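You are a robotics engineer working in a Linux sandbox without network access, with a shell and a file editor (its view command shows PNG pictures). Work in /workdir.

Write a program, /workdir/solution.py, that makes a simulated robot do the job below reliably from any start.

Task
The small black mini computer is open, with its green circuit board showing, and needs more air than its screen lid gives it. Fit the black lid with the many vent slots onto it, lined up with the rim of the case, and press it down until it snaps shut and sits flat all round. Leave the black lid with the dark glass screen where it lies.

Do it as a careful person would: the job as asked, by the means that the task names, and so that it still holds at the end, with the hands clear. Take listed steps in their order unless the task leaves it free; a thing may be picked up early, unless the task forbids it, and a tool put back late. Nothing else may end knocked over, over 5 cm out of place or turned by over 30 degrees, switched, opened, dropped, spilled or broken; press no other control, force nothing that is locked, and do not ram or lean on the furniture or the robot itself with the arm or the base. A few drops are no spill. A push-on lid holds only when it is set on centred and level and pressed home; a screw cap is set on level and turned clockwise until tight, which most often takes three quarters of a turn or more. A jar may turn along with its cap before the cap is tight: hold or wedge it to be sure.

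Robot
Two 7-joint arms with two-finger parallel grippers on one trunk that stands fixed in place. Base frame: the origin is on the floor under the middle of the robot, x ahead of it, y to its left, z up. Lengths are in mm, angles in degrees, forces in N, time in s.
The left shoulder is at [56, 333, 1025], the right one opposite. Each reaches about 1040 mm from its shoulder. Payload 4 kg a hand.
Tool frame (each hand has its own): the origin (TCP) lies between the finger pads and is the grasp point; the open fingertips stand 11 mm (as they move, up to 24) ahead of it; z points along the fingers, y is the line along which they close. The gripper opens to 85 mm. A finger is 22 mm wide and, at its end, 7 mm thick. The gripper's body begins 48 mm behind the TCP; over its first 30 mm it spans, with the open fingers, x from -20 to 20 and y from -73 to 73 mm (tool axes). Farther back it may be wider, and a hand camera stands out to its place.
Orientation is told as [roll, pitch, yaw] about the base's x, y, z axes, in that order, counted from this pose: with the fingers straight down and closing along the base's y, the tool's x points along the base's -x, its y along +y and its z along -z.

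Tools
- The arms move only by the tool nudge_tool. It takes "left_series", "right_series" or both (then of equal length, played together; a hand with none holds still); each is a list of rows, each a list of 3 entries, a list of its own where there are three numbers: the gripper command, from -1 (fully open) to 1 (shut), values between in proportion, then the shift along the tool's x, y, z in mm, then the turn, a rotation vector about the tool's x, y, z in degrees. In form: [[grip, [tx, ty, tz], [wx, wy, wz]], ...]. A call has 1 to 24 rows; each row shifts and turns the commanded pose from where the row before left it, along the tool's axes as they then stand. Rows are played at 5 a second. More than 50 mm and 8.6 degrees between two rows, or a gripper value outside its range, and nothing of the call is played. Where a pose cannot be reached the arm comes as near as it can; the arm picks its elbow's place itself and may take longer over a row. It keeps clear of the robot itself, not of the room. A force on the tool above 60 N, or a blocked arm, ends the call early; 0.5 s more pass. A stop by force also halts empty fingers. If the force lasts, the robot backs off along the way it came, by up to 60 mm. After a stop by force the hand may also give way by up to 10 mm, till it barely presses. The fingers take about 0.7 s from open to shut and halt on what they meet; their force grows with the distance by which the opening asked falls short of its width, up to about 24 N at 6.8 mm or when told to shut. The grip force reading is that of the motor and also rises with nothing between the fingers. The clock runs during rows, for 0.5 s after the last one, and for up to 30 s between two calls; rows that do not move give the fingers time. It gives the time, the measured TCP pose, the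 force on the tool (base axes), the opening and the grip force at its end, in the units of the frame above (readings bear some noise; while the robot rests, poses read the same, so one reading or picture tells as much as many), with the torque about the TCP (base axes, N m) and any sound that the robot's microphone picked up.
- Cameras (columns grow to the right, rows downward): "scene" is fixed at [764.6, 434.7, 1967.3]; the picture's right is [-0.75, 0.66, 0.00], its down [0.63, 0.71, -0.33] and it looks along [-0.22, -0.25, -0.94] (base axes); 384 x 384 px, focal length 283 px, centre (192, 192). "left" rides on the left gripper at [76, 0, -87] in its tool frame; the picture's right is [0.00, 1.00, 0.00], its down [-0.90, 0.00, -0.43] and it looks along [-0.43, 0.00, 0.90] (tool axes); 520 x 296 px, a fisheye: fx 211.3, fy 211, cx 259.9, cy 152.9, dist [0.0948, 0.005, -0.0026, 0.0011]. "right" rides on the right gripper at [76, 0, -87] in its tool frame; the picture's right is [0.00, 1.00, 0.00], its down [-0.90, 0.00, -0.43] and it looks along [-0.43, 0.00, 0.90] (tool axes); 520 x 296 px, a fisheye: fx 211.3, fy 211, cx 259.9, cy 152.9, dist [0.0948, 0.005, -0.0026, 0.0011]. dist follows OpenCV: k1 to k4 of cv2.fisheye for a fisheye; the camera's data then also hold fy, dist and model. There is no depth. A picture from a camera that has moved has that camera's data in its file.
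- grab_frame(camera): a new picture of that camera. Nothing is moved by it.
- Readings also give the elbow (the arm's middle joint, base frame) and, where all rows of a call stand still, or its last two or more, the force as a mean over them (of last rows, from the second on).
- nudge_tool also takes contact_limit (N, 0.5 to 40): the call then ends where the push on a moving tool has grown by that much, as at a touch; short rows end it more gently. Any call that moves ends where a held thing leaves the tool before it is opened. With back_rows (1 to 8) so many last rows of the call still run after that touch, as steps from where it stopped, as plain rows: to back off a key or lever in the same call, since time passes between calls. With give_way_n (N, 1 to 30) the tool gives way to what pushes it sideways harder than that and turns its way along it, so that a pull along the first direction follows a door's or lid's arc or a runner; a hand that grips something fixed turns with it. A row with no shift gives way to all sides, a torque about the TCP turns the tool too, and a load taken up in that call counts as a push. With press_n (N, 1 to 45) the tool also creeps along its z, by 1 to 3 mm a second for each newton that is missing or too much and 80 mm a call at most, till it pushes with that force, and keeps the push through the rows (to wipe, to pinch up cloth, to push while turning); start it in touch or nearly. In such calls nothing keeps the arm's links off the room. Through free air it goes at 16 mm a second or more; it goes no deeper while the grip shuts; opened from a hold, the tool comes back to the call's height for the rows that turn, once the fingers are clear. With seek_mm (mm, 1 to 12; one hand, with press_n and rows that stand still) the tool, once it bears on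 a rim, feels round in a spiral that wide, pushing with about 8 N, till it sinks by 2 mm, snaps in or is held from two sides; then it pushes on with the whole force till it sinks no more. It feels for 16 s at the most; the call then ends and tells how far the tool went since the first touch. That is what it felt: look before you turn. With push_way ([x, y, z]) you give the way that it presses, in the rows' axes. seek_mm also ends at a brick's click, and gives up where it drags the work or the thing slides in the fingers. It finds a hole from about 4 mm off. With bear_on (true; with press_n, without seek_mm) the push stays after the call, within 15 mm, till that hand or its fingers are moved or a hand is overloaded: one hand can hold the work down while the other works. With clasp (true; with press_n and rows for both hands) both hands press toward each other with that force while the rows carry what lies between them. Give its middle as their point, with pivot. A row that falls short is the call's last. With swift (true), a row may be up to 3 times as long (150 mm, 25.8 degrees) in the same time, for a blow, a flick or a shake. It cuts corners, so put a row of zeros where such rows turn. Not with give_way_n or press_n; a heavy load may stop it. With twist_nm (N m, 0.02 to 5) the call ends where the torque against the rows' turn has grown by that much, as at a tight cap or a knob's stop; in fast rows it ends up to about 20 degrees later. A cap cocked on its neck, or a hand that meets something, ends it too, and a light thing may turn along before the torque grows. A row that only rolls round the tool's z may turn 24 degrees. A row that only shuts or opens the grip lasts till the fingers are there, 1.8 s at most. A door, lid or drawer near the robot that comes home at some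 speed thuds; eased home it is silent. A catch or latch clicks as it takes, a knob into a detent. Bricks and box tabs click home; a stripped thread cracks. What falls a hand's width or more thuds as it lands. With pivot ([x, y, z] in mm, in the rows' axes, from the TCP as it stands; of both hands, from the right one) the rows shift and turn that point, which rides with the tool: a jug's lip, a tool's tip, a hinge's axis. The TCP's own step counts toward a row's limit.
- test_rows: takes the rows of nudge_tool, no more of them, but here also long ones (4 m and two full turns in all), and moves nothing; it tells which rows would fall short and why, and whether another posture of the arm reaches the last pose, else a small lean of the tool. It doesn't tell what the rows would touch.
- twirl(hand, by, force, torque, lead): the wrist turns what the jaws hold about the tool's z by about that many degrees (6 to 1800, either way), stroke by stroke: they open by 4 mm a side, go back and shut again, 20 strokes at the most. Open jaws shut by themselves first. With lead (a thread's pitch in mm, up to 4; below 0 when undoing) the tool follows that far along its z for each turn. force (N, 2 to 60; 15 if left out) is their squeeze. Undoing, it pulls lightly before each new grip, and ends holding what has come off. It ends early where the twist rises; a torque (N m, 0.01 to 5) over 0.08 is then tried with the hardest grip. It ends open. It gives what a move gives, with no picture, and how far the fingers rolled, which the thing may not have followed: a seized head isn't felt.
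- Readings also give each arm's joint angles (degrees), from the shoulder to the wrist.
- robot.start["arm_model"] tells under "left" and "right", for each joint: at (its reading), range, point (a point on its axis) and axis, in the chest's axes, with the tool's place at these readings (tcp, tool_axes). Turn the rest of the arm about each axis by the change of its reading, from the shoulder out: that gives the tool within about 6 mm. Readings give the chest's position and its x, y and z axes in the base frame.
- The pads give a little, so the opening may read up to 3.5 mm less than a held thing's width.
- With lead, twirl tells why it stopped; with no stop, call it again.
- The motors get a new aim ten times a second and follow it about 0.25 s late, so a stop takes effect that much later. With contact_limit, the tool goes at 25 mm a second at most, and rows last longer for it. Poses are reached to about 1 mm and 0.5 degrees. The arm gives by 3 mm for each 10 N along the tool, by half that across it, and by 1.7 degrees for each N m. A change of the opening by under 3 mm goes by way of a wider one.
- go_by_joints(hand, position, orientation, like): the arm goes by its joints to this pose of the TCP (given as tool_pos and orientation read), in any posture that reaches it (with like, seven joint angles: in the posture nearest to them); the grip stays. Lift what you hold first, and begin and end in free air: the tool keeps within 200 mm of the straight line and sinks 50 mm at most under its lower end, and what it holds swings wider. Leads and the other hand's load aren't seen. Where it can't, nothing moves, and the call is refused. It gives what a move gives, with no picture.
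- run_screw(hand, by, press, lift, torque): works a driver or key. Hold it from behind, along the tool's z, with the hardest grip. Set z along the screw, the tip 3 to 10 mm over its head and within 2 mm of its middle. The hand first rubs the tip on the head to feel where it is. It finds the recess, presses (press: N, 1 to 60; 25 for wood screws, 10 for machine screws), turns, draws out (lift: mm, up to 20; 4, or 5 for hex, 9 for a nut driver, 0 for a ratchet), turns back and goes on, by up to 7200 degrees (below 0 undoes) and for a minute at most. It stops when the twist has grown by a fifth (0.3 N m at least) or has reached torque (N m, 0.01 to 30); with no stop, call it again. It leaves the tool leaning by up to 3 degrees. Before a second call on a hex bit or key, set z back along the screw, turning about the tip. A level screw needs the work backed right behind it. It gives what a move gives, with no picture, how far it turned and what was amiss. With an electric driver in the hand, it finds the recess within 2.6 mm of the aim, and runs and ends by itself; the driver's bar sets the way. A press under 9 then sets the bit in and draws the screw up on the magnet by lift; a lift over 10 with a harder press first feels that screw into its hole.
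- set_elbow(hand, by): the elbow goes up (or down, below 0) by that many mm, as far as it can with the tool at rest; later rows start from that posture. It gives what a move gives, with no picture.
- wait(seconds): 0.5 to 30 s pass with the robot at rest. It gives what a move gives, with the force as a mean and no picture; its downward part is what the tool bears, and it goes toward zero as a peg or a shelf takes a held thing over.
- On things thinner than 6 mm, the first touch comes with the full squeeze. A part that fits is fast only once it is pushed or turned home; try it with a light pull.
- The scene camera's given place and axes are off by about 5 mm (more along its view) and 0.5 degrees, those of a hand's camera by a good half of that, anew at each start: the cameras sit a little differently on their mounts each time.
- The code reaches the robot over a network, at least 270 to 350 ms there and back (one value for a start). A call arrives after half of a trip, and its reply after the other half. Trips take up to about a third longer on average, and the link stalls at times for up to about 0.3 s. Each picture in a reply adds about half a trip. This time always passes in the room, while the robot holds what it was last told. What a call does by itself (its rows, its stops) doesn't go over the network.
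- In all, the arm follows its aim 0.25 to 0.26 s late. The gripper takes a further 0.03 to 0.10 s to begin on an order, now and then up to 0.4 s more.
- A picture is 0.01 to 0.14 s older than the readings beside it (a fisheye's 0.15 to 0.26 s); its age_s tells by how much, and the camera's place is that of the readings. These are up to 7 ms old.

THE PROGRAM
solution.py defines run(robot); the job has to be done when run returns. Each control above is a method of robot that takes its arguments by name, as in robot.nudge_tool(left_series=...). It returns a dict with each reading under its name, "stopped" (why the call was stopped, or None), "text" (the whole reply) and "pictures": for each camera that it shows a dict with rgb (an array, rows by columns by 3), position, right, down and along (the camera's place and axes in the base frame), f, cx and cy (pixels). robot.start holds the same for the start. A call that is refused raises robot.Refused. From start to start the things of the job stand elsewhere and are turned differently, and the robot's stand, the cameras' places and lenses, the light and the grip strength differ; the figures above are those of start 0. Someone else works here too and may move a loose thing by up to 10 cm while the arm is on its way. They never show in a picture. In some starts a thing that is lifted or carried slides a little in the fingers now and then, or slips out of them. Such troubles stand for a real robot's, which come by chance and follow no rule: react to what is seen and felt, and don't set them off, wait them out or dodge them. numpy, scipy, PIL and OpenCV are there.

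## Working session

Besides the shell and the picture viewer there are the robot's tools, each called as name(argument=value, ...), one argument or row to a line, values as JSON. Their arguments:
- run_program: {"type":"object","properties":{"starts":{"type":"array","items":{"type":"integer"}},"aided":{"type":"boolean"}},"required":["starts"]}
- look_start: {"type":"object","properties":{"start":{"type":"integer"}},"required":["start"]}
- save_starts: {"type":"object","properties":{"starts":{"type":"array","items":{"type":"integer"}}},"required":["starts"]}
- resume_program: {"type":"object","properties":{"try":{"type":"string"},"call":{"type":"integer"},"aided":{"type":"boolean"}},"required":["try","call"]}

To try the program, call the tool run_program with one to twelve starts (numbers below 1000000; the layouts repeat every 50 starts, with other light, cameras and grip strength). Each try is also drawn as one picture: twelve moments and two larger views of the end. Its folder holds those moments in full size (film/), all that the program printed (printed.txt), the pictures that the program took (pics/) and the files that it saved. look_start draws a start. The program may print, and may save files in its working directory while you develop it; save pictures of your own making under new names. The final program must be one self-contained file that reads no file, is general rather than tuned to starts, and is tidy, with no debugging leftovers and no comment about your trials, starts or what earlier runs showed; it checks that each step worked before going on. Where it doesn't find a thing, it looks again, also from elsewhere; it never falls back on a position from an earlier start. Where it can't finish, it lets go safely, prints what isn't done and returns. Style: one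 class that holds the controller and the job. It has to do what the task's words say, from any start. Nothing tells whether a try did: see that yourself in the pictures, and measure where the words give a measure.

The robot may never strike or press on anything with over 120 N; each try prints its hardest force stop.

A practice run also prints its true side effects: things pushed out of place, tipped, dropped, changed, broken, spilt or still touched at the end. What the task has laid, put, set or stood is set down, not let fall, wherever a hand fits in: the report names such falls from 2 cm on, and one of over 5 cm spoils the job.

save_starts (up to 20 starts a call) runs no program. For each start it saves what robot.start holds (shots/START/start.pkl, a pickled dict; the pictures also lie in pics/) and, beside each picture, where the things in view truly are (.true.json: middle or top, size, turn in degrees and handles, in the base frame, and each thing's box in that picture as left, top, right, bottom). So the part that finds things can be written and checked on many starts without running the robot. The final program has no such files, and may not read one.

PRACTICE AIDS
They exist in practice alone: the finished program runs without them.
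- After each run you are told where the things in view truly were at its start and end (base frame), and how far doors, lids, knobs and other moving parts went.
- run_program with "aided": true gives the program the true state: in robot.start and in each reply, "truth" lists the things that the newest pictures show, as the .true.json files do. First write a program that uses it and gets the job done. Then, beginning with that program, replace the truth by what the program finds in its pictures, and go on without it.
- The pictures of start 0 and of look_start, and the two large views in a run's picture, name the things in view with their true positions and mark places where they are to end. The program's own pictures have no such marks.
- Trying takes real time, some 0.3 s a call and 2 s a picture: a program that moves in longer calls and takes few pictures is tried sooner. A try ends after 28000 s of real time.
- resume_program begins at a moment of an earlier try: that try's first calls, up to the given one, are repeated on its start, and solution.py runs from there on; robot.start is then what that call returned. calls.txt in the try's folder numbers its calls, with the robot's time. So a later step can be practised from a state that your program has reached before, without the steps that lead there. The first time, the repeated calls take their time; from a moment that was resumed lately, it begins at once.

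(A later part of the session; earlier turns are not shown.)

```bash
cd /workdir; wc dev/main.py; cat dev/main.py | sed -n 1,420p
```

```text
 1157  6706 56173 dev/main.py
"""Fit the vented lid onto the open mini computer and press it until it snaps shut.

Lengths are in mm, angles in degrees and forces in N; places are in the base frame.
"""
from collections import namedtuple

import cv2
import numpy as np
from scipy.ndimage import gaussian_filter1d, map_coordinates
from scipy.optimize import least_squares, minimize
from scipy.spatial.transform import Rotation

HANDS = ("right", "left")
UP = np.array([0.0, 0.0, 1.0])
COUNTER = 900.0                        # height of the counter top
LID = np.array([61.2, 88.0, 5.2])      # width, length and height of the vented lid
CASE = np.array([61.6, 88.0, 25.4])    # the same of the computer's open case
RIM = COUNTER + CASE[2]                # height of the case's rim
CATCH = 1.5                            # the lid rests this far over the rim until it snaps
CARRY = COUNTER + 34.0                 # height of the lid's underside on its way
WORK_TOP = COUNTER + 62.0              # highest TCP at which the tool has to stand upright
MOST_LEAN = 45                         # farthest that the fingers are slanted to gain reach
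OPEN, ASTRIDE, HOOK, SHUT = 85.0, 74.0, 26.0, 0.0   # openings of the gripper

# The vent slots stand in staggered rows: their spacing, and where the rows meet along the lid.
SLOT_PITCH = 6.0
SLOT_ROWS = (-37.3, -20.9, -7.6, 3.4, 12.6, 19.9, 25.6, 30.1, 33.4, 35.9)
SLOTTED = 0.25                         # least agreement with them that marks the vented lid

CELL = 2.0                             # side of a cell in the plan of the counter
PLAN = np.stack(np.meshgrid(np.arange(380, 1080, CELL), np.arange(-600, 700, CELL),
                            indexing="ij"), -1)

# How far a fit may shift and turn something along and about its own x, y and z.
FIXED = np.zeros(6)
LYING = np.array([10.0, 10.0, 0.0, 0.0, 0.0, 10.0])
PINCHED = np.array([0.5, 5.0, 1.0, 5.0, 0.3, 0.5])
MOUNTED = np.array([2.0, 2.0, 2.0, 0.3, 0.3, 0.3])

Pose = namedtuple("Pose", "position axes")
Box = namedtuple("Box", "position axes size")
View = namedtuple("View", "position axes rgb grey grooves focal middle dist blind")
Edges = namedtuple("Edges", "points pixels normals expected")
Push = namedtuple("Push", "quarter edge side leans begin end")


# ---------------------------------------------------------------- geometry

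def turn(vector):
    return Rotation.from_rotvec(vector, degrees=True).as_matrix()


def turn_of(matrix):
    return Rotation.from_matrix(matrix).as_rotvec(degrees=True)


def wrap(angle, period=360.0):
    return (angle + period / 2) % period - period / 2


def bearing(vector):
    return np.degrees(np.arctan2(vector[1], vector[0]))


def heading(angle):
    return turn(angle * UP)[:, 0]


def apart(a, b):
    """Distance between places, seen from above."""
    return np.linalg.norm(a[..., :2] - b[..., :2], axis=-1)


def upright(angle):
    """Tool axes with the fingers straight down and the camera towards this bearing."""
    return turn(angle * UP) @ np.diag([1.0, -1.0, -1.0])


def slanted(angle, towards, lean):
    """The same axes with the fingers slanting by so much towards another bearing."""
    return turn(np.multiply.outer(lean, np.cross(heading(towards), UP))) @ upright(angle)


def lying(size, place, yaw, foot=COUNTER):
    return Box(np.array([place[0], place[1], foot + size[2] / 2]), turn(yaw * UP), size)


def yaw_of(thing):
    return bearing(thing.axes[:, 0])


def tilt_of(thing):
    return np.degrees(np.arccos(min(abs(thing.axes[2, 2]), 1.0)))


def matched(a, b, distance, angle):
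    """Whether two oblongs, seen from above, differ by less than this in place and turn."""
    return (apart(a.position, b.position) < distance
            and abs(wrap(yaw_of(a) - yaw_of(b), 180)) < angle)


def shifted(thing, offset):
    return thing._replace(position=thing.position + offset)


def nudged(thing, change):
    """The thing shifted and turned in its own axes."""
    return thing._replace(position=thing.position + thing.axes @ change[:3],
                          axes=thing.axes @ turn(change[3:]))


def either_way(box):
    """The box as it is and with its ends swapped."""
    return [box, box._replace(axes=box.axes @ turn(180 * UP))]


def grown(box, margin):
    return box._replace(size=box.size + 2 * margin)


def into_frame(frame, thing):
    return thing._replace(position=(thing.position - frame.position) @ frame.axes,
                          axes=frame.axes.T @ thing.axes)


def out_of_frame(frame, thing):
    return thing._replace(position=frame.position + frame.axes @ thing.position,
                          axes=frame.axes @ thing.axes)


def lattice(half_width, half_length, height):
    """Points 1 mm apart on a level oblong about the z axis."""
    x, y = np.mgrid[-half_width:half_width + 1, -half_length:half_length + 1]
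    return np.dstack([x, y, np.full(x.shape, float(height))])


def outside(box, places):
    """How far places lie outside the box's footprint (below 0: inside)."""
    beyond = np.abs((places - box.position[:2]) @ box.axes[:2, :2]) - box.size[:2] / 2
    return np.linalg.norm(np.maximum(beyond, 0), axis=-1) + np.minimum(beyond.max(-1), 0)


def pushing_edge(box, quarter):
    """Where fingertips touch the box to push it along its x turned by so many quarters.

    Gives that place and the bearing in which the box's side faces there.
    """
    way = turn(90 * quarter * UP)[:, 0]
    edge = box.position - box.axes @ (way * box.size / 2) - 1.3 * UP
    floor = RIM if edge[2] > RIM - 1.5 else COUNTER
    edge[2] = max(edge[2] - 20 * abs(box.axes[2] @ np.cross(way, UP)), floor + 1.3)
    return edge, bearing(-box.axes @ way)


def cost_by_way_of(push, to_go):
    """For every shift of a part, the least cost of such a push from there and of what is left."""
    ending = push.end + np.rot90(to_go, -push.quarter)
    return np.rot90(push.begin + np.minimum.accumulate(ending[::-1])[::-1], push.quarter)


def tip_ahead(gap):
    """How far the fingertips stand ahead of the TCP: they swing on links as they shut."""
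    return np.sqrt(57.15 ** 2 - (gap / 2 - 4.9) ** 2) - 32.2 - 1.3 * max(0, 1 - gap / 60)


def gripper_boxes(tool, gap):
    """The palm, pads and links that stand in the view of a hand's camera."""
    tip = tip_ahead(gap)
    parts = [([0, 0, -90], [54, 156, 66])]
    for side in (-1, 1):
        parts.append(([0, side * (gap / 2 + 5), tip - 19], [28, 16, 44]))
        parts.append(([0, side * (gap / 2 + 14), tip - 57], [42, 38, 42]))
    return [out_of_frame(tool, Box(np.array(middle), np.eye(3), np.array(size)))
            for middle, size in parts]


# ---------------------------------------------------------------- pictures

def view_of(picture):
    """A picture with its camera, its colours scaled so that the counter is white.

    Its grooves are the thin, darker lines on dark things.
    """
    rgb = np.asarray(picture["rgb"], np.float32)
    grey = rgb.mean(2)
    low, high = np.percentile(grey, [80, 95])
    rgb = rgb / np.maximum(rgb[(grey >= low) & (grey <= high)].mean(0), 1)
    grey = rgb.mean(2)
    around = cv2.morphologyEx(grey, cv2.MORPH_CLOSE, np.ones((5, 5)))
    grooves = np.minimum((around - grey) / (around + 0.03), 0.3) * (around < 0.5)
    axes = np.array([picture["right"], picture["down"], picture["along"]], float).T
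    return View(np.array(picture["position"], float), turn(turn_of(axes)),
                rgb, grey, cv2.GaussianBlur(grooves, (0, 0), 0.7),
                np.array([picture["f"], picture.get("fy", picture["f"])]),
                np.array([picture["cx"], picture["cy"]]) - 0.5, picture.get("dist"), [])


def project(view, points):
    local = (points - view.position) @ view.axes
    if view.dist is None:
        return view.middle + view.focal * local[..., :2] / local[..., 2:]
    radius = np.hypot(local[..., 0], local[..., 1]) + 1e-9
    angle = np.arctan2(radius, local[..., 2])
    bent = angle * np.polyval(np.r_[view.dist[::-1], 1.0], angle ** 2)
    return view.middle + view.focal * local[..., :2] * (bent / radius)[..., None]


def visible(view, points):
    """Which points are in the picture, on a line of sight that meets no blind box."""
    pixels = project(view, points)
    extent = np.array(view.rgb.shape[1::-1])
    seen = ((pixels > 3) & (pixels < extent - 4)).all(-1)
    if view.dist is not None:
        seen &= np.linalg.norm(pixels - view.middle, axis=-1) < 0.48 * extent[0]
    for box in view.blind:
        eye = (view.position - box.position) @ box.axes
        ray = (points - view.position) @ box.axes + 1e-9
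        a, b = (-box.size / 2 - eye) / ray, (box.size / 2 - eye) / ray
        enters, leaves = np.minimum(a, b).max(-1), np.maximum(a, b).min(-1)
        seen &= (enters > leaves) | (leaves < 0)
    return seen


def ignoring(view, box):
    return view._replace(blind=view.blind + [box])


def sample(image, pixels):
    return map_coordinates(image, [pixels[..., 1], pixels[..., 0]], order=1, mode="nearest")


def plan_view(view, height):
    """The picture laid onto the plan at this height, evenly lit, and the cells it covers."""
    points = np.dstack([PLAN, np.full(PLAN.shape[:2], height)])
    pixels = project(view, points).astype(np.float32)
    seen = visible(view, points)
    rgb = cv2.remap(view.rgb, pixels[..., 0], pixels[..., 1], cv2.INTER_LINEAR) * seen[..., None]
    light = cv2.morphologyEx(cv2.blur(rgb.mean(2), (5, 5)), cv2.MORPH_CLOSE, np.ones((71, 71)))
    return rgb / np.clip(cv2.blur(light, (21, 21)), 0.7, 1.05)[..., None], seen


def depth_in(region):
    """How far each cell of the plan lies inside the region (below 0: outside)."""
    return CELL * (cv2.distanceTransform(region, cv2.DIST_L2, 5)
                   - cv2.distanceTransform(1 - region, cv2.DIST_L2, 5))


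def chart(view, parts):
    """For each cell of the plan, how far it is from other things and from the counter's edge."""
    rgb = cv2.blur(plan_view(view, COUNTER)[0], (3, 3))
    grey = rgb.mean(2)
    bare = (grey > 0.68) & (np.ptp(rgb, axis=2) < 0.11 * grey)
    outlines, _ = cv2.findContours(cv2.erode(np.uint8(bare), None), cv2.RETR_EXTERNAL,
                                   cv2.CHAIN_APPROX_SIMPLE)
    counter = cv2.fillConvexPoly(np.zeros(bare.shape, np.uint8),
                                 cv2.convexHull(max(outlines, key=cv2.contourArea)), 1)
    for part in parts:
        bare |= outside(part, PLAN) < 7 + (part.position[2] + part.size[2] / 2 - COUNTER) / 4
    bare = cv2.morphologyEx(bare | 1 - counter, cv2.MORPH_CLOSE, np.ones((3, 3)))
    return depth_in(cv2.morphologyEx(bare, cv2.MORPH_OPEN, np.ones((9, 9)))), depth_in(counter)


def roughness(view, box):
    """Contrast on the box's top: tells slots from glass where they are too fine to count."""
    points = box.position + lattice(24, 32, box.size[2] / 2) @ box.axes.T
    top = sample(view.grey, project(view, points))
    return (top - cv2.GaussianBlur(top, (0, 0), 6))[4:-4, 4:-4].std() / (top.mean() + 0.01)


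def candidates(view, size):
    """Dark oblongs that may be the case (green inside) or the vented lid, the best first."""
    rgb, seen = plan_view(view, COUNTER + 0.6 * size[2])
    red, green, blue = np.moveaxis(rgb, 2, 0)
    board = np.clip((green - red - 0.04) / 0.06, 0, 1) * (green > blue - 0.02)
    board = cv2.GaussianBlur(board, (0, 0), 20 / CELL)
    dark = np.clip((0.7 - rgb.mean(2)) / 0.25, 0, 1) * seen
    dark = (cv2.morphologyEx(dark, cv2.MORPH_CLOSE, np.ones((9, 9))) - 0.5) * seen

    patch = PLAN[:69, :69] - PLAN[34, 34]
    yaws = np.arange(0, 180, 5)
    matches = []
    for yaw in yaws:
        beyond = outside(lying(size, (0, 0), yaw), patch)
        inside, ring = beyond < 0, (beyond > 1) & (beyond < 9)
        matches.append(cv2.filter2D(dark, -1, inside / inside.sum() - ring / ring.sum()))
    score, best = np.max(matches, 0), np.argmax(matches, 0)
    score += 3 * np.minimum(board, 0.25) - 0.7 if size is CASE else -2 * board

    found = []
    while score.max() > 0.4 and len(found) < 3:
        cell = np.unravel_index(np.argmax(score), score.shape)
        box = lying(size, PLAN[cell], yaws[best[cell]])
        found.append((score[cell] + 3 * min(roughness(view, box), 0.12), box))
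        score[apart(PLAN, PLAN[cell]) < 55] = 0
    return [box for _, box in sorted(found, key=lambda entry: -entry[0])]


def slot_pattern(points):
    """The lid's top at points in its own axes: 1 in a slot, -1 between two, 0 round them."""
    across, row = points[..., 0] / SLOT_PITCH, np.searchsorted(SLOT_ROWS, points[..., 1])
    slotted = (row > 0) & (row < len(SLOT_ROWS)) & (np.abs(across) < 4 + row % 2 / 2)
    return np.float32(-np.cos(np.pi * (2 * across + row)) * slotted)


def dark_pattern(points):
    """Weights at points in the lid's own axes: above 0 on the lid, below 0 just round it."""
    beyond = outside(lying(LID, (0, 0), 0), points[..., :2])
    inside, border, ring = beyond < 0, np.abs(beyond + 2) < 2, np.abs(beyond - 2) < 2
    return np.float32(inside / inside.sum() + border / border.sum() - ring / ring.sum()) / 2


def slot_match(view, lid):
    """How well the slots of a supposed lid agree with the view, from 0 to 1.

    A patch in which the counter shines through the slots counts too, but for less.
    """
    points = lattice(27, 36, LID[2] / 2)[1:, 1::2]
    pattern = slot_pattern(points)
    seen = sample(view.grooves, project(view, lid.position + points @ lid.axes.T))
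    patches = ((seen - seen.mean()) * pattern).reshape(3, 18, 4, 9).mean((1, 3))
    return np.maximum(patches, -0.6 * patches).mean() / (seen.std() * pattern.std() + 0.002)


def darkness(view, points):
    """From 1 where points look black to -1 where they look bright; 0 where they are hidden."""
    grey = sample(view.grey, project(view, points))
    return np.clip(4.8 - 10 * grey, -1, 1) * visible(view, points)


def find_level_lid(view, place):
    """The level lid, at any height around a place, whose slots and shape suit the view best."""
    planes, found = {}, []
    for foot in COUNTER + np.arange(-13, 33, 6.5):
        points = lattice(110, 110, foot + LID[2]) + place * (1 - UP)
        grooves = sample(view.grooves, project(view, points))
        planes[foot] = np.dstack([grooves, darkness(view, points)])
    for yaw in range(0, 360, 3):
        points = lattice(54, 54, 0) @ turn(yaw * UP)
        pattern = np.dstack([slot_pattern(points) / 200, dark_pattern(points)])
        for foot, plane in planes.items():
            _, score, _, cell = cv2.minMaxLoc(cv2.matchTemplate(plane, pattern, cv2.TM_CCORR))
            found.append((score, place[:2] + cell[::-1] - (110 - 54), yaw, foot))
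    return lying(LID, *max(found, key=lambda entry: entry[0])[1:])


def lid_merit(views):
    """A function that rates a supposed lid by how its slots and its shape suit the views."""
    points = lattice(35, 48, 0).reshape(-1, 3)[::3]
    weights = dark_pattern(points)

    def merit(lid):
        sunk = COUNTER - lid.position[2] + np.abs(lid.axes[2]) @ LID / 2
        placed = lid.position + points @ lid.axes.T
        return np.mean([slot_match(view, lid) + darkness(view, placed) @ weights
                        for view in views]) - 0.02 * max(sunk, 0)

    return merit


def climb(merit, starts):
    """The best box that is reached by shifting and turning one of these."""
    def summit(start):
        simplex = np.vstack([np.zeros(6), np.diag([1.0, 2.0, 4.0, 8.0, 8.0, 2.0])])
        return nudged(start, minimize(
            lambda change: -merit(nudged(start, change)), np.zeros(6), method="Nelder-Mead",
            options={"initial_simplex": simplex, "xatol": 0.3, "fatol": 1e-3}).x)

    return max(map(summit, starts), key=merit)


def locate_lid(view, place):
    """The lid around a place, however it lies, or None; needs no bright ground behind it."""
    merit, level = lid_merit([view]), find_level_lid(view, place)
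    ray = level.position - view.position
    halfway = shifted(level, ray * (COUNTER + 16 - level.position[2]) / ray[2])
    if max(merit(level), merit(halfway)) < 0.7:
        return None
    lid = climb(merit, [level])
    if slot_match(view, lid) < 0.6:
        lid = climb(merit, [lid] + [nudged(box, np.array([0, 0, 0, *tilt, 0]))
                                    for box in either_way(halfway)
                                    for tilt in ((18, 0), (-18, 0), (0, 24), (0, -24))])
    if slot_match(view, lid) < 0.35:
        lid = climb(merit, [shifted(box, along * lid.axes[:, 1])
                            for box in either_way(lid) for along in (-14, 0, 14)])
    return climb(merit, [shifted(lid, k * SLOT_PITCH / 2 * lid.axes[:, 0]) for k in range(-2, 3)])


def outline(box, eye):
    """Points on the box's outline as seen from the eye, and its direction, in box axes."""
    half = box.size / 2
    eye = (eye - box.position) @ box.axes
    points, directions = [], []
    for k in np.flatnonzero(half > 4):
        i, j = (k + 1) % 3, (k + 2) % 3
        rounding = 0.5 if k == 2 else 0.0
        for a, b in ((-1, -1), (-1, 1), (1, -1), (1, 1)):
            if (a * eye[i] > half[i]) != (b * eye[j] > half[j]):
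                line = np.zeros((int(half[k]) - 3, 3))
                line[:, i], line[:, j] = a * (half[i] - rounding), b * (half[j] - rounding)
                line[:, k] = np.linspace(4 - half[k], half[k] - 4, len(line))
                points.extend(line)
                directions.extend([np.eye(3)[k]] * len(line))
    return np.array(points), np.array(directions)


def find_edges(view, box, reach):
    """Steps from dark to bright within so many pixels of the box's outline."""
    local, directions = outline(box, view.position)
    points = box.position + local @ box.axes.T
    seen = visible(view, points)
    pixels = project(view, points)
    along = project(view, points + directions @ box.axes.T) - pixels
    along /= np.linalg.norm(along, axis=1, keepdims=True) + 1e-9
    normals = along[:, ::-1] * [1, -1]
    normals *= np.sign(((pixels - project(view, box.position)) * normals).sum(1))[:, None]

    blur = max(0.8, reach / 8)
    steps = np.arange(-reach - 3 * blur, reach + 3 * blur, 0.1)
    across = pixels[:, None] + steps[None, :, None] * normals[:, None]
```

```bash
cd /workdir; cat dev/main.py | sed -n 420,900p
```

```text
    across = pixels[:, None] + steps[None, :, None] * normals[:, None]
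    profile = np.mean([sample(view.grey, across + k * along[:, None]) for k in (-1, 0, 1)], 0)
    lit = seen & (profile.max(1) > 0.45)
    # The logarithm favours the black wall over its shadow; linear light places it truly.
    profile = np.log(profile + 0.15) / 2 if reach > 3 else profile ** 2
    slope = gaussian_filter1d(profile, 10 * blur, axis=1, order=1) * 25 * np.hypot(blur, 1)
    peak = np.argmax(slope * (np.abs(steps) <= reach) * (1 - 0.3 * (steps / reach) ** 2), axis=1)
    good = seen & (slope[np.arange(len(peak)), peak] > 0.1) & (np.abs(steps[peak]) < reach - 0.2)
    pixels = pixels + steps[peak, None] * normals
    return Edges(local[good], pixels[good], normals[good], max(lit.sum(), 0.65 * seen.sum(), 35))


def fit_box(views, guess, freedom, mount_freedom=FIXED):
    """Fit a dark box's outline to the views of one camera, and that camera's mount with it.

    Gives the box, the change of the mount and the least share of the outline found in a view.
    """
    scale = np.r_[freedom, mount_freedom, 0.2]
    free = np.flatnonzero(scale)

    def unpack(values):
        change = np.zeros(len(scale))
        change[free] = values * scale[free]
        return nudged(guess, change[:6]), change[6:12], change[12]

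    def errors(values, found):
        box, mount, bloom = unpack(values)
        drawn = [project(nudged(view, mount), box.position + edges.points @ box.axes.T)
                 for view, edges in zip(views, found)]
        return [((edges.pixels - pixels) * edges.normals).sum(1) - bloom
                for edges, pixels in zip(found, drawn)]

    def misfit(values, found, tolerance):
        error = np.concatenate(errors(values, found)) / tolerance
        return np.r_[tolerance * np.sign(error) * np.sqrt(np.log1p(error ** 2)), values]

    def refine(reaches):
        values = np.zeros(len(free))
        for reach in reaches:
            box, mount, _ = unpack(values)
            found = [find_edges(nudged(view, mount), box, reach) for view in views]
            values = least_squares(misfit, values, args=(found, reach / 4), max_nfev=20).x
        return *unpack(values)[:2], min(np.sum(np.abs(error) < 1.2) / edges.expected
                                        for error, edges in zip(errors(values, found), found))

    return max(map(refine, ((12, 7, 4, 2), (3, 3, 2))), key=lambda fit: fit[2])


def vents(views, box):
    """How plainly the box shows the vent slots in the best of the views, either end first."""
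    return max(slot_match(view, lid) for view in views for lid in either_way(box))


def recognise(view, guess):
    """The part that lies on the counter at or around the guessed place, or None."""
    def confirmed(start):
        box, _, share = fit_box([view], start, LYING)
        if 0.4 < share < 0.95:
            box, _, share = fit_box([view], box, LYING)
        return box if share > (0.7 if box.size is CASE else 0.85) else None

    def likeness(box):
        return vents([view], box) if box.size is LID else -apart(box.position, guess.position)

    return confirmed(guess) or max(filter(None, map(confirmed, candidates(view, guess.size))),
                                   key=likeness, default=None)


# ---------------------------------------------------------------- the job

class LidFitter:
    """Drives the two arms and does the job."""

    def __init__(self, robot):
        self.robot = robot
        self.readings = robot.start
        self.aim = {hand: self.tool(hand) for hand in HANDS}    # commanded tool poses
        self.opening = dict.fromkeys(HANDS, OPEN)
        self.camera = {}          # pose of each hand's camera in its tool frame
        self.calibrated = set()
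        self.shoulder = {}
        for hand in HANDS:
            view = into_frame(self.tool(hand), view_of(robot.start["pictures"][hand]))
            self.camera[hand] = Pose(view.position, view.axes)
            model = robot.start["arm_model"][hand]
            joints = np.array(model["point"])
            self.shoulder[hand] = robot.start["chest position"] + np.r_[joints[0, :2], joints[1, 2]]
        self.arm_length = np.linalg.norm(np.diff(joints[1::2], axis=0), axis=1).sum() - 5
        self.hand_length = np.linalg.norm(model["tcp"] - joints[5])
        rise = WORK_TOP + self.hand_length - self.shoulder[hand][2]
        self.upright_reach = np.sqrt(self.arm_length ** 2 - rise ** 2)
        self.lid = self.case = None    # as last measured
        self.held = None               # the lid in the frame of the tool that holds it
        self.lost_at = None            # where the lid was last known to be
        self.room = self.brink = None  # each cell's distance from other things and from the edge
        self.scene_offset = np.zeros(3)
        self.displaced = np.zeros(3)   # how far the computer has been pushed
        self.fumbles = 0               # grasps in a row that have failed
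        self.barred = []               # sides from which a push has failed
        self.pressed = self.snapped = self.flat = False

    # ---- readings and moves

    def tool(self, hand):
        angles = Rotation.from_euler("xyz", self.readings[f"{hand}_orientation"], degrees=True)
        return Pose(np.array(self.readings[f"{hand}_tool_pos"], float),
                    angles.as_matrix() @ upright(180))

    def gap(self, hand):
        return self.readings[f"{hand}_finger_gap"]

    def outward(self, hand, place):
        return bearing(place[:2] - self.shoulder[hand][:2])

    def nearest_hand(self, box):
        return min(HANDS, key=lambda hand: apart(box.position, self.shoulder[hand]))

    def reaches(self, hand, places, margin=0.0):
        """Whether the hand can work at these places with its tool upright."""
        return apart(places, self.shoulder[hand]) <= self.upright_reach - margin

    def beyond_reach(self, hand, places):
        return np.maximum(apart(places, self.shoulder[hand]) - self.upright_reach + 6, 0)

    def facing(self, hand, place, angle):
        """This bearing or its opposite, whichever points away from the arm at that place."""
        outward = self.outward(hand, place)
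        return outward + wrap(angle - outward, 180)

    def lengthwise(self, hand, box):
        return self.facing(hand, box.position, yaw_of(box) + 90)

    def crosswise(self, hand, box):
        return self.facing(hand, box.position, yaw_of(box))

    def least_lean(self, hand, points, offset, angle, towards, spare):
        """How far the fingers must slant for a point of the tool to reach each of the points."""
        leans = np.arange(MOST_LEAN + 1)
        wrists = points[..., None, :] - slanted(angle, towards, leans) @ (
            offset + self.hand_length * UP)
        fits = np.linalg.norm(wrists - self.shoulder[hand], axis=-1) <= self.arm_length - spare
        return np.where(fits.any(-1), fits.argmax(-1), 90)

    def leaning(self, hand, point, offset, angle, spare=0.0):
        """The most upright pose that brings a point of the tool to a point of the room."""
        outward = self.outward(hand, point)
        lean = self.least_lean(hand, point, offset, angle, outward, spare)
        if lean > MOST_LEAN:
            raise RuntimeError(f"the {hand} hand cannot reach that far")
        axes = slanted(angle, outward, lean)
        return Pose(point - axes @ offset, axes)

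    def play(self, hand, poses, **options):
        """Send the tool through the poses; gives why it stopped early, or None."""
        grip = 1 - 2 * self.opening[hand] / OPEN
        for first in range(0, len(poses), 24):
            chain = [self.aim[hand]] + poses[first:first + 24]
            steps = [into_frame(a, b) for a, b in zip(chain, chain[1:])]
            rows = [[grip, step.position.tolist(), turn_of(step.axes).tolist()] for step in steps]
            self.readings = self.robot.nudge_tool(**{f"{hand}_series": rows}, **options)
            self.snapped |= "snap" in str(self.readings.get("heard"))
            stopped = self.readings["stopped"]
            if "out of reach" in self.readings["text"]:
                stopped = stopped or "the arm fell short"
            if stopped and "row's line" in stopped:
                way = chain[-1].position - chain[0].position
                gone = (self.tool(hand).position - chain[0].position) @ way / (way @ way + 1e-9)
                self.aim[hand] = shifted(chain[0], gone * way)
            elif stopped or "press_n" in options:
                self.aim[hand] = self.tool(hand)
            else:
                self.aim[hand] = chain[-1]
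            if self.held and self.gap(hand) < LID[0] - 4:
                self.lid, self.held, self.lost_at = None, None, self.tool(hand).position
                raise RuntimeError("the lid slipped out of the fingers")
            if stopped:
                return stopped
        return None

    def path(self, hand, goal, step):
        """Poses on the straight way to the goal; the wrist rolls the way its range allows."""
        start = self.aim[hand]
        outward = [self.outward(hand, pose.position) for pose in (start, goal)]
        roll = [wrap(yaw_of(pose) - out) for pose, out in zip((start, goal), outward)]
        spin = outward[1] + roll[1] - outward[0] - roll[0]
        rest = turn_of(goal.axes @ (start.axes @ turn(-spin * UP)).T)
        way = goal.position - start.position
        count = int(max(np.linalg.norm(way) / step, (abs(spin) + np.linalg.norm(rest)) / 8)) + 1
        return [Pose(start.position + t * way, turn(t * rest) @ start.axes @ turn(-t * spin * UP))
                for t in np.arange(1, count + 1) / count]

    def glide(self, hand, goal, step=35.0):
        """Move through free air and come to rest."""
        stopped = self.play(hand, self.path(hand, goal, step) + [goal])
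        if stopped:
            raise RuntimeError(f"the {hand} hand did not get through: {stopped}")

    def feel(self, hand, goal, step=1.0, force=4.0):
        """Move slowly until something pushes back; tells whether something did."""
        return self.play(hand, self.path(hand, goal, step), contact_limit=force) is not None

    def settle(self, hand, goal):
        """Make up for the play in the joints: come down anew until the tool ends at the goal."""
        for _ in range(4):
            error = goal.position - self.tool(hand).position
            if np.hypot(*error[:2]) < 0.5 and abs(error[2]) < 0.7:
                return
            corrected = shifted(self.aim[hand], error)
            self.glide(hand, shifted(corrected, 5 * UP))
            if self.feel(hand, corrected):
                return

    def rise(self, hand, height):
        """Go straight up until the fingertips are at least this high."""
        climb = height + tip_ahead(self.gap(hand)) - self.aim[hand].position[2]
        if climb > 0:
            self.play(hand, self.path(hand, shifted(self.aim[hand], climb * UP), 6.0))

    def set_opening(self, hand, opening):
        self.opening[hand] = opening
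        self.play(hand, [self.aim[hand]] * 2)

    def park(self, hand):
        """Bring the hand back beside the trunk, with the elbow straight up."""
        shoulder = self.shoulder[hand]
        home = Pose(np.array([shoulder[0] + 290, 1.3 * shoulder[1], COUNTER + 200]), upright(0))
        if np.linalg.norm(self.aim[hand].position - home.position) < 1:
            return
        if self.aim[hand].position[2] < COUNTER + 170:
            self.play(hand, self.path(hand, home, 40.0))
        self.readings = self.robot.go_by_joints(hand=hand, position=home.position.tolist(),
                                                orientation=[0, 0, 180],
                                                like=[-19, 0, 0, 95, 0, 85, 0])
        self.aim[hand] = self.tool(hand) if self.readings["stopped"] else home

    # ---- looking

    def picture(self, hand):
        view = view_of(self.robot.grab_frame(camera=hand)["pictures"][hand])
        camera = out_of_frame(self.tool(hand), self.camera[hand])
        return view._replace(position=camera.position, axes=camera.axes,
                             blind=gripper_boxes(self.tool(hand), self.gap(hand)))

    def look(self, hand, box, distance, angle, ahead=46.0):
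        """A picture of the box from above, with the camera towards this bearing.

        Unless the box is put less far ahead of the fingers, its glossy walls stay out of sight.
        """
        self.park(HANDS[1 - HANDS.index(hand)])
        top = box.position + UP * box.size[2] / 2
        self.opening[hand] = OPEN
        self.glide(hand, self.leaning(hand, top, np.array([ahead, 0, distance]), angle, spare=8))
        return self.picture(hand)

    def inspect(self, hand, guess):
        """Measure a part from close by; gives None if it is not around the guessed place."""
        for _ in range(2):
            overview = self.look(hand, guess, 120 + self.beyond_reach(hand, guess.position) / 4,
                                 self.outward(hand, guess.position))
            rough = recognise(overview, lying(guess.size, guess.position, yaw_of(guess)))
            box = rough and self.inspect_lying(hand, rough, overview)
            if box is None and guess.size is LID:
                lid = locate_lid(ignoring(overview, grown(self.case, 1.5)), guess.position)
                if lid and (slot_match(overview, lid) > SLOTTED or self.near_case(lid)):
                    box = self.inspect_raised(hand, lid)
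            if box or rough is None:
                return box
            guess = rough
        return None

    def inspect_lying(self, hand, guess, overview):
        """Measure a part that lies flat on the counter; gives None if the views do not agree.

        A hand's first measurement also finds how its camera sits, from views all round.
        """
        fresh = hand not in self.calibrated
        outward, along = self.outward(hand, guess.position), self.lengthwise(hand, guess)
        side = np.copysign(90, along - outward)
        angles = (outward - side, outward + side, along) if fresh else (along,)
        views = [overview] + [self.look(hand, guess, 55, angle) for angle in angles]
        box, mount, share = fit_box(views, guess, LYING, MOUNTED if fresh else FIXED)
        if share < (0.65 if box.size is CASE else 0.85):
            return None
        slots = vents([nudged(view, mount) for view in views], box)
        if box.size is LID and slots < SLOTTED:
            slots = vents([self.look(hand, box, 55, self.crosswise(hand, box), ahead=-15)], box)
        if (slots < SLOTTED) == (box.size is LID):
            return None
        self.camera[hand] = nudged(self.camera[hand], mount)
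        self.calibrated.add(hand)
        return box

    def inspect_raised(self, hand, guess):
        """Measure a lid that may lie on or against something; gives None if it is not there."""
        stations = (self.crosswise(hand, guess), 10), (self.lengthwise(hand, guess), 46)
        views = [ignoring(self.look(hand, guess, 55, *station), grown(self.case, 1.5))
                 for station in stations]
        found = filter(None, (locate_lid(view, guess.position) for view in views))
        lid = climb(lid_merit(views), [*either_way(guess), *found])
        if vents(views, lid) < SLOTTED:
            return None
        grounded = tilt_of(lid) < 4 and lid.position[2] < COUNTER + 6
        return lying(LID, lid.position, yaw_of(lid)) if grounded else lid

    def search(self, size, guesses):
        """Inspect the likely places of a part, then look over the counter with the hands."""
        sweep = [lying(size, (x, y), 0) for y in (-250, -50, 200, 400) for x in (640, 790)]
        for guess in guesses + sweep:
            hand = self.nearest_hand(guess)
            if self.reaches(hand, guess.position, margin=-270):
                box = self.inspect(hand, guess)
                if box:
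                    return box
        raise LookupError(f"the {'open computer' if size is CASE else 'vented lid'} was not found")

    def survey(self):
        """With the arms out of the way, find the parts not yet known and the bare counter."""
        for hand in HANDS:
            self.park(hand)
        scene = view_of(self.robot.grab_frame(camera="scene")["pictures"]["scene"])
        cases, lids = candidates(scene, CASE), candidates(scene, LID)
        nearby = [] if self.lost_at is None else [lying(LID, self.lost_at, 0)]
        if self.case is None:
            self.case = self.search(CASE, cases)
        elif cases and all(apart(guess.position, self.case.position) > 25 for guess in cases):
            self.case = self.inspect(self.nearest_hand(cases[0]), cases[0]) or self.case
        self.lid = self.lid or self.search(LID, nearby + lids)
        offsets = [(part.position - guess.position) * (1 - UP)
                   for part, guesses in ((self.case, cases), (self.lid, lids)) for guess in guesses
                   if apart(part.position, guess.position) < 20]
        if offsets and not self.stacked():
            self.scene_offset = np.mean(offsets, axis=0)
        self.room, self.brink = chart(shifted(scene, self.scene_offset), (self.case, self.lid))

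    def remeasure(self, hand, box):
        """Measure a part just before it is touched; a part that has moved ends the step."""
        found = self.inspect(hand, box)
        if box.size is CASE:
            self.case = found
        else:
            self.lid, self.lost_at = found, None
        if found is None or apart(found.position, box.position) > 10:
            raise RuntimeError("a part is not where it was expected")
        return found

    def see_held(self, hand):
        """Measure how the lid sits in the fingers; gives the view with the lid blanked out."""
        view, tool = self.picture(hand), self.tool(hand)
        lid = out_of_frame(tool, self.held)
        slid = max((nudged(lid, np.array([0, along, 0, pitch, 0, 0]))
                    for along in range(-24, 25, 2) for pitch in (-12, 0, 12)),
                   key=lambda box: vents([view], box))
        lid, _, share = max((fit_box([ignoring(view, grown(self.case, 1))], start, PINCHED)
                             for start in (lid, slid)), key=lambda fit: fit[2])
        if share > 0.6:
            self.held = into_frame(tool, lid)
        return ignoring(view, grown(out_of_frame(tool, self.held), 1.5))

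    def near_case(self, lid):
        return apart(lid.position, self.case.position) < 100

    def stacked(self):
        """Whether the lid lies over some of the case."""
        return outside(self.case, PLAN[outside(self.lid, PLAN) < 0]).min(initial=0) < -1

    def lined_up(self):
        """Whether the lid lies level on the case and in line with its rim."""
        return matched(self.lid, self.case, 1.8, 1.5) and tilt_of(self.lid) < 6

    # ---- planning

    def clearance(self, box):
        """For each cell, how far it is from this box and from the things besides the parts."""
        return np.minimum(outside(box, PLAN), self.room)

    @staticmethod
    def crowding(room, places, wanted):
        """By how much the room at each place falls short of what is wanted."""
        cells = np.moveaxis((places[..., :2] - PLAN[0, 0]) / CELL, -1, 0)
        return np.maximum(wanted - map_coordinates(room, cells, order=1), 0)

    def free_spot(self, hands, near):
        """A bare place for the lid that all these hands reach, or None."""
        room = np.minimum(self.clearance(self.case), self.brink - 10)
        for hand in hands:
            room[~self.reaches(hand, PLAN, margin=8)] = 0
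        merit = np.minimum(room, 80) - 0.03 * apart(PLAN, near)
        cell = np.unravel_index(np.argmax(merit), merit.shape)
        return PLAN[cell] if room[cell] >= 58 else None

    def hemmed_in(self, places, wanted):
        """By how much the room for a finger on either side falls short, with the lid there."""
        fingers = lattice(1, 1, 0).reshape(-1, 3) * [ASTRIDE / 2 + 3, 8, 0]
        fingers = places[..., None, :] + fingers @ turn(yaw_of(self.lid) * UP).T
        return self.crowding(self.clearance(self.case), fingers, wanted).max(-1)

    def grasp_pose(self, hand):
        """The pose that pinches the lid across its width, tilted with it if the arm allows."""
        lid, tip = self.lid, tip_ahead(LID[0])
        wrist = lid.position + 25 * UP + (tip + self.hand_length) * lid.axes[:, 2]
        lean = tilt_of(lid) if np.linalg.norm(wrist - self.shoulder[hand]) < self.arm_length else 0
        axes = slanted(self.lengthwise(hand, lid), bearing(-lid.axes[:, 2]), lean)
        across, along, _ = np.abs(into_frame(self.case, lid).position)
        # Fingers on both sides of the case must stay above it, or they would lift it too.
        floor = RIM + 1 if across < 7 and along < 55 else COUNTER + 0.3
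        lower_edge = lid.position[2] - LID[2] / 2 - abs(axes[:, 2] @ lid.axes[:, 0]) * LID[0] / 2
        return Pose(np.r_[lid.position[:2], max(lower_edge - 1, floor)] - tip * axes[:, 2], axes)

    def graspable(self, hand):
        """Whether the hand can bring its fingers squarely against both long sides of the lid."""
        place, width = self.lid.position, self.lid.axes[:, 0]
        return (self.reaches(hand, place) and abs(self.grasp_pose(hand).axes[:, 2] @ width) < 0.15
                and place[2] - abs(width[2]) * (ASTRIDE / 2 + 7) > COUNTER + 2
                and (place[2] > RIM - 2 or not self.hemmed_in(place, 8)))

    def standoff(self, hand):
        """A place for the held lid beside the case, from which the camera sees the case."""
        offsets = np.array([[-55, 0, 0], [-35, 70, 0], [-35, -70, 0]])
        places = self.case.position + offsets @ upright(self.lengthwise(hand, self.case)).T
        cost = (apart(places, self.aim[hand].position) + apart(places, self.case.position)
                + 2 * self.crowding(self.room, places, 60)
                + 4 * self.crowding(self.brink, places, 90)
                + 1000 * ~self.reaches(hand, places, margin=-3))
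        return places[np.argmin(cost)]

    def plan_slide(self, hand, box, shortfall):
        """Choose the first of up to three straight pushes; shortfall rates where they may end.

        Gives the tool's pose at first touch, the direction in which that side faces, and the push.
        """
        def squeeze(room, points):
            return self.crowding(room, points[:, :2] + shifts[..., None, :2], 8).max(-1)

        def pushing(quarter):
            """One side's costs for every shift, turned so that its push runs up the first index."""
            edge, side = pushing_edge(box, quarter)
            angle = self.facing(hand, edge, side)
            leans = self.least_lean(hand, edge + shifts, corner, angle, angle, spare=22)
            tips = (lattice(1, 1, 0).reshape(-1, 3) * [11, 19, 0] + [18, 0, 0]) @ turn(side * UP).T
            strain = (squeeze(self.room if edge[2] > RIM else room, edge + tips) ** 2
                      + 1e6 * (leans > MOST_LEAN))
            failures = sum(heading(side) @ way > 0.9 for way in self.barred)
            setup = 80 + 20 * strain + 2 * leans + 2000 * failures
            rate = step * (1 + (body ** 2 + strain) / 16)
            leans, setup, rate = (np.rot90(costs, -quarter) for costs in (leans, setup, rate))
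            return Push(quarter, edge, side, leans, setup - rate.cumsum(0), rate.cumsum(0))

        count, step = 50, 4.0
        shifts = step * lattice(count, count, 0) @ turn(yaw_of(box) * UP).T
        corner = np.array([-11, 0, tip_ahead(HOOK)])
        other = self.lid if box.size is CASE else self.case
        room = self.room if self.snapped else self.clearance(other)
        body = (squeeze(room, PLAN[outside(box, PLAN) < 0][::7])
                + self.crowding(self.brink, box.position + shifts, 70))
        lack = shortfall(box.position + shifts)
        to_go = 10 * lack * (1 + lack) + 4000 * (lack > 5) + 6 * body ** 2
        pushes = [pushing(quarter) for quarter in range(4)]
        for _ in range(2):
            to_go = np.min([to_go] + [cost_by_way_of(push, to_go) for push in pushes], axis=0)

        plans = []
        for push in pushes:
            costs = (push.begin[count] + push.end + np.rot90(to_go, -push.quarter))[count:, count]
            steps = 2 + np.argmin(costs[2:])
            lean = push.leans[count:count + steps + 1, count].max()
            if lean <= MOST_LEAN:
                # A lid that leans on the case is best pushed off from its high side.
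                plans.append((costs[steps] - 2500 * (push.edge[2] > RIM), push, step * steps, lean))
        if not plans:
            raise LookupError("a part lies beyond the reach of the arms")
        _, push, length, lean = min(plans, key=lambda plan: plan[0])
        angle, away = self.facing(hand, push.edge, push.side), heading(push.side)
        axes, depth = slanted(angle, angle, lean), box.position[2] + box.size[2] / 2 - push.edge[2]
        back = (depth * np.tan(np.radians(lean)) if heading(angle) @ away > 0 else
                22 * np.cos(np.radians(lean)))
        return Pose(push.edge + back * away - axes @ corner, axes), away, -length * away

    # ---- handling

    def slide(self, hand, box, shortfall):
        """Put two fingertips behind a part and push it over the counter; gives the push."""
```

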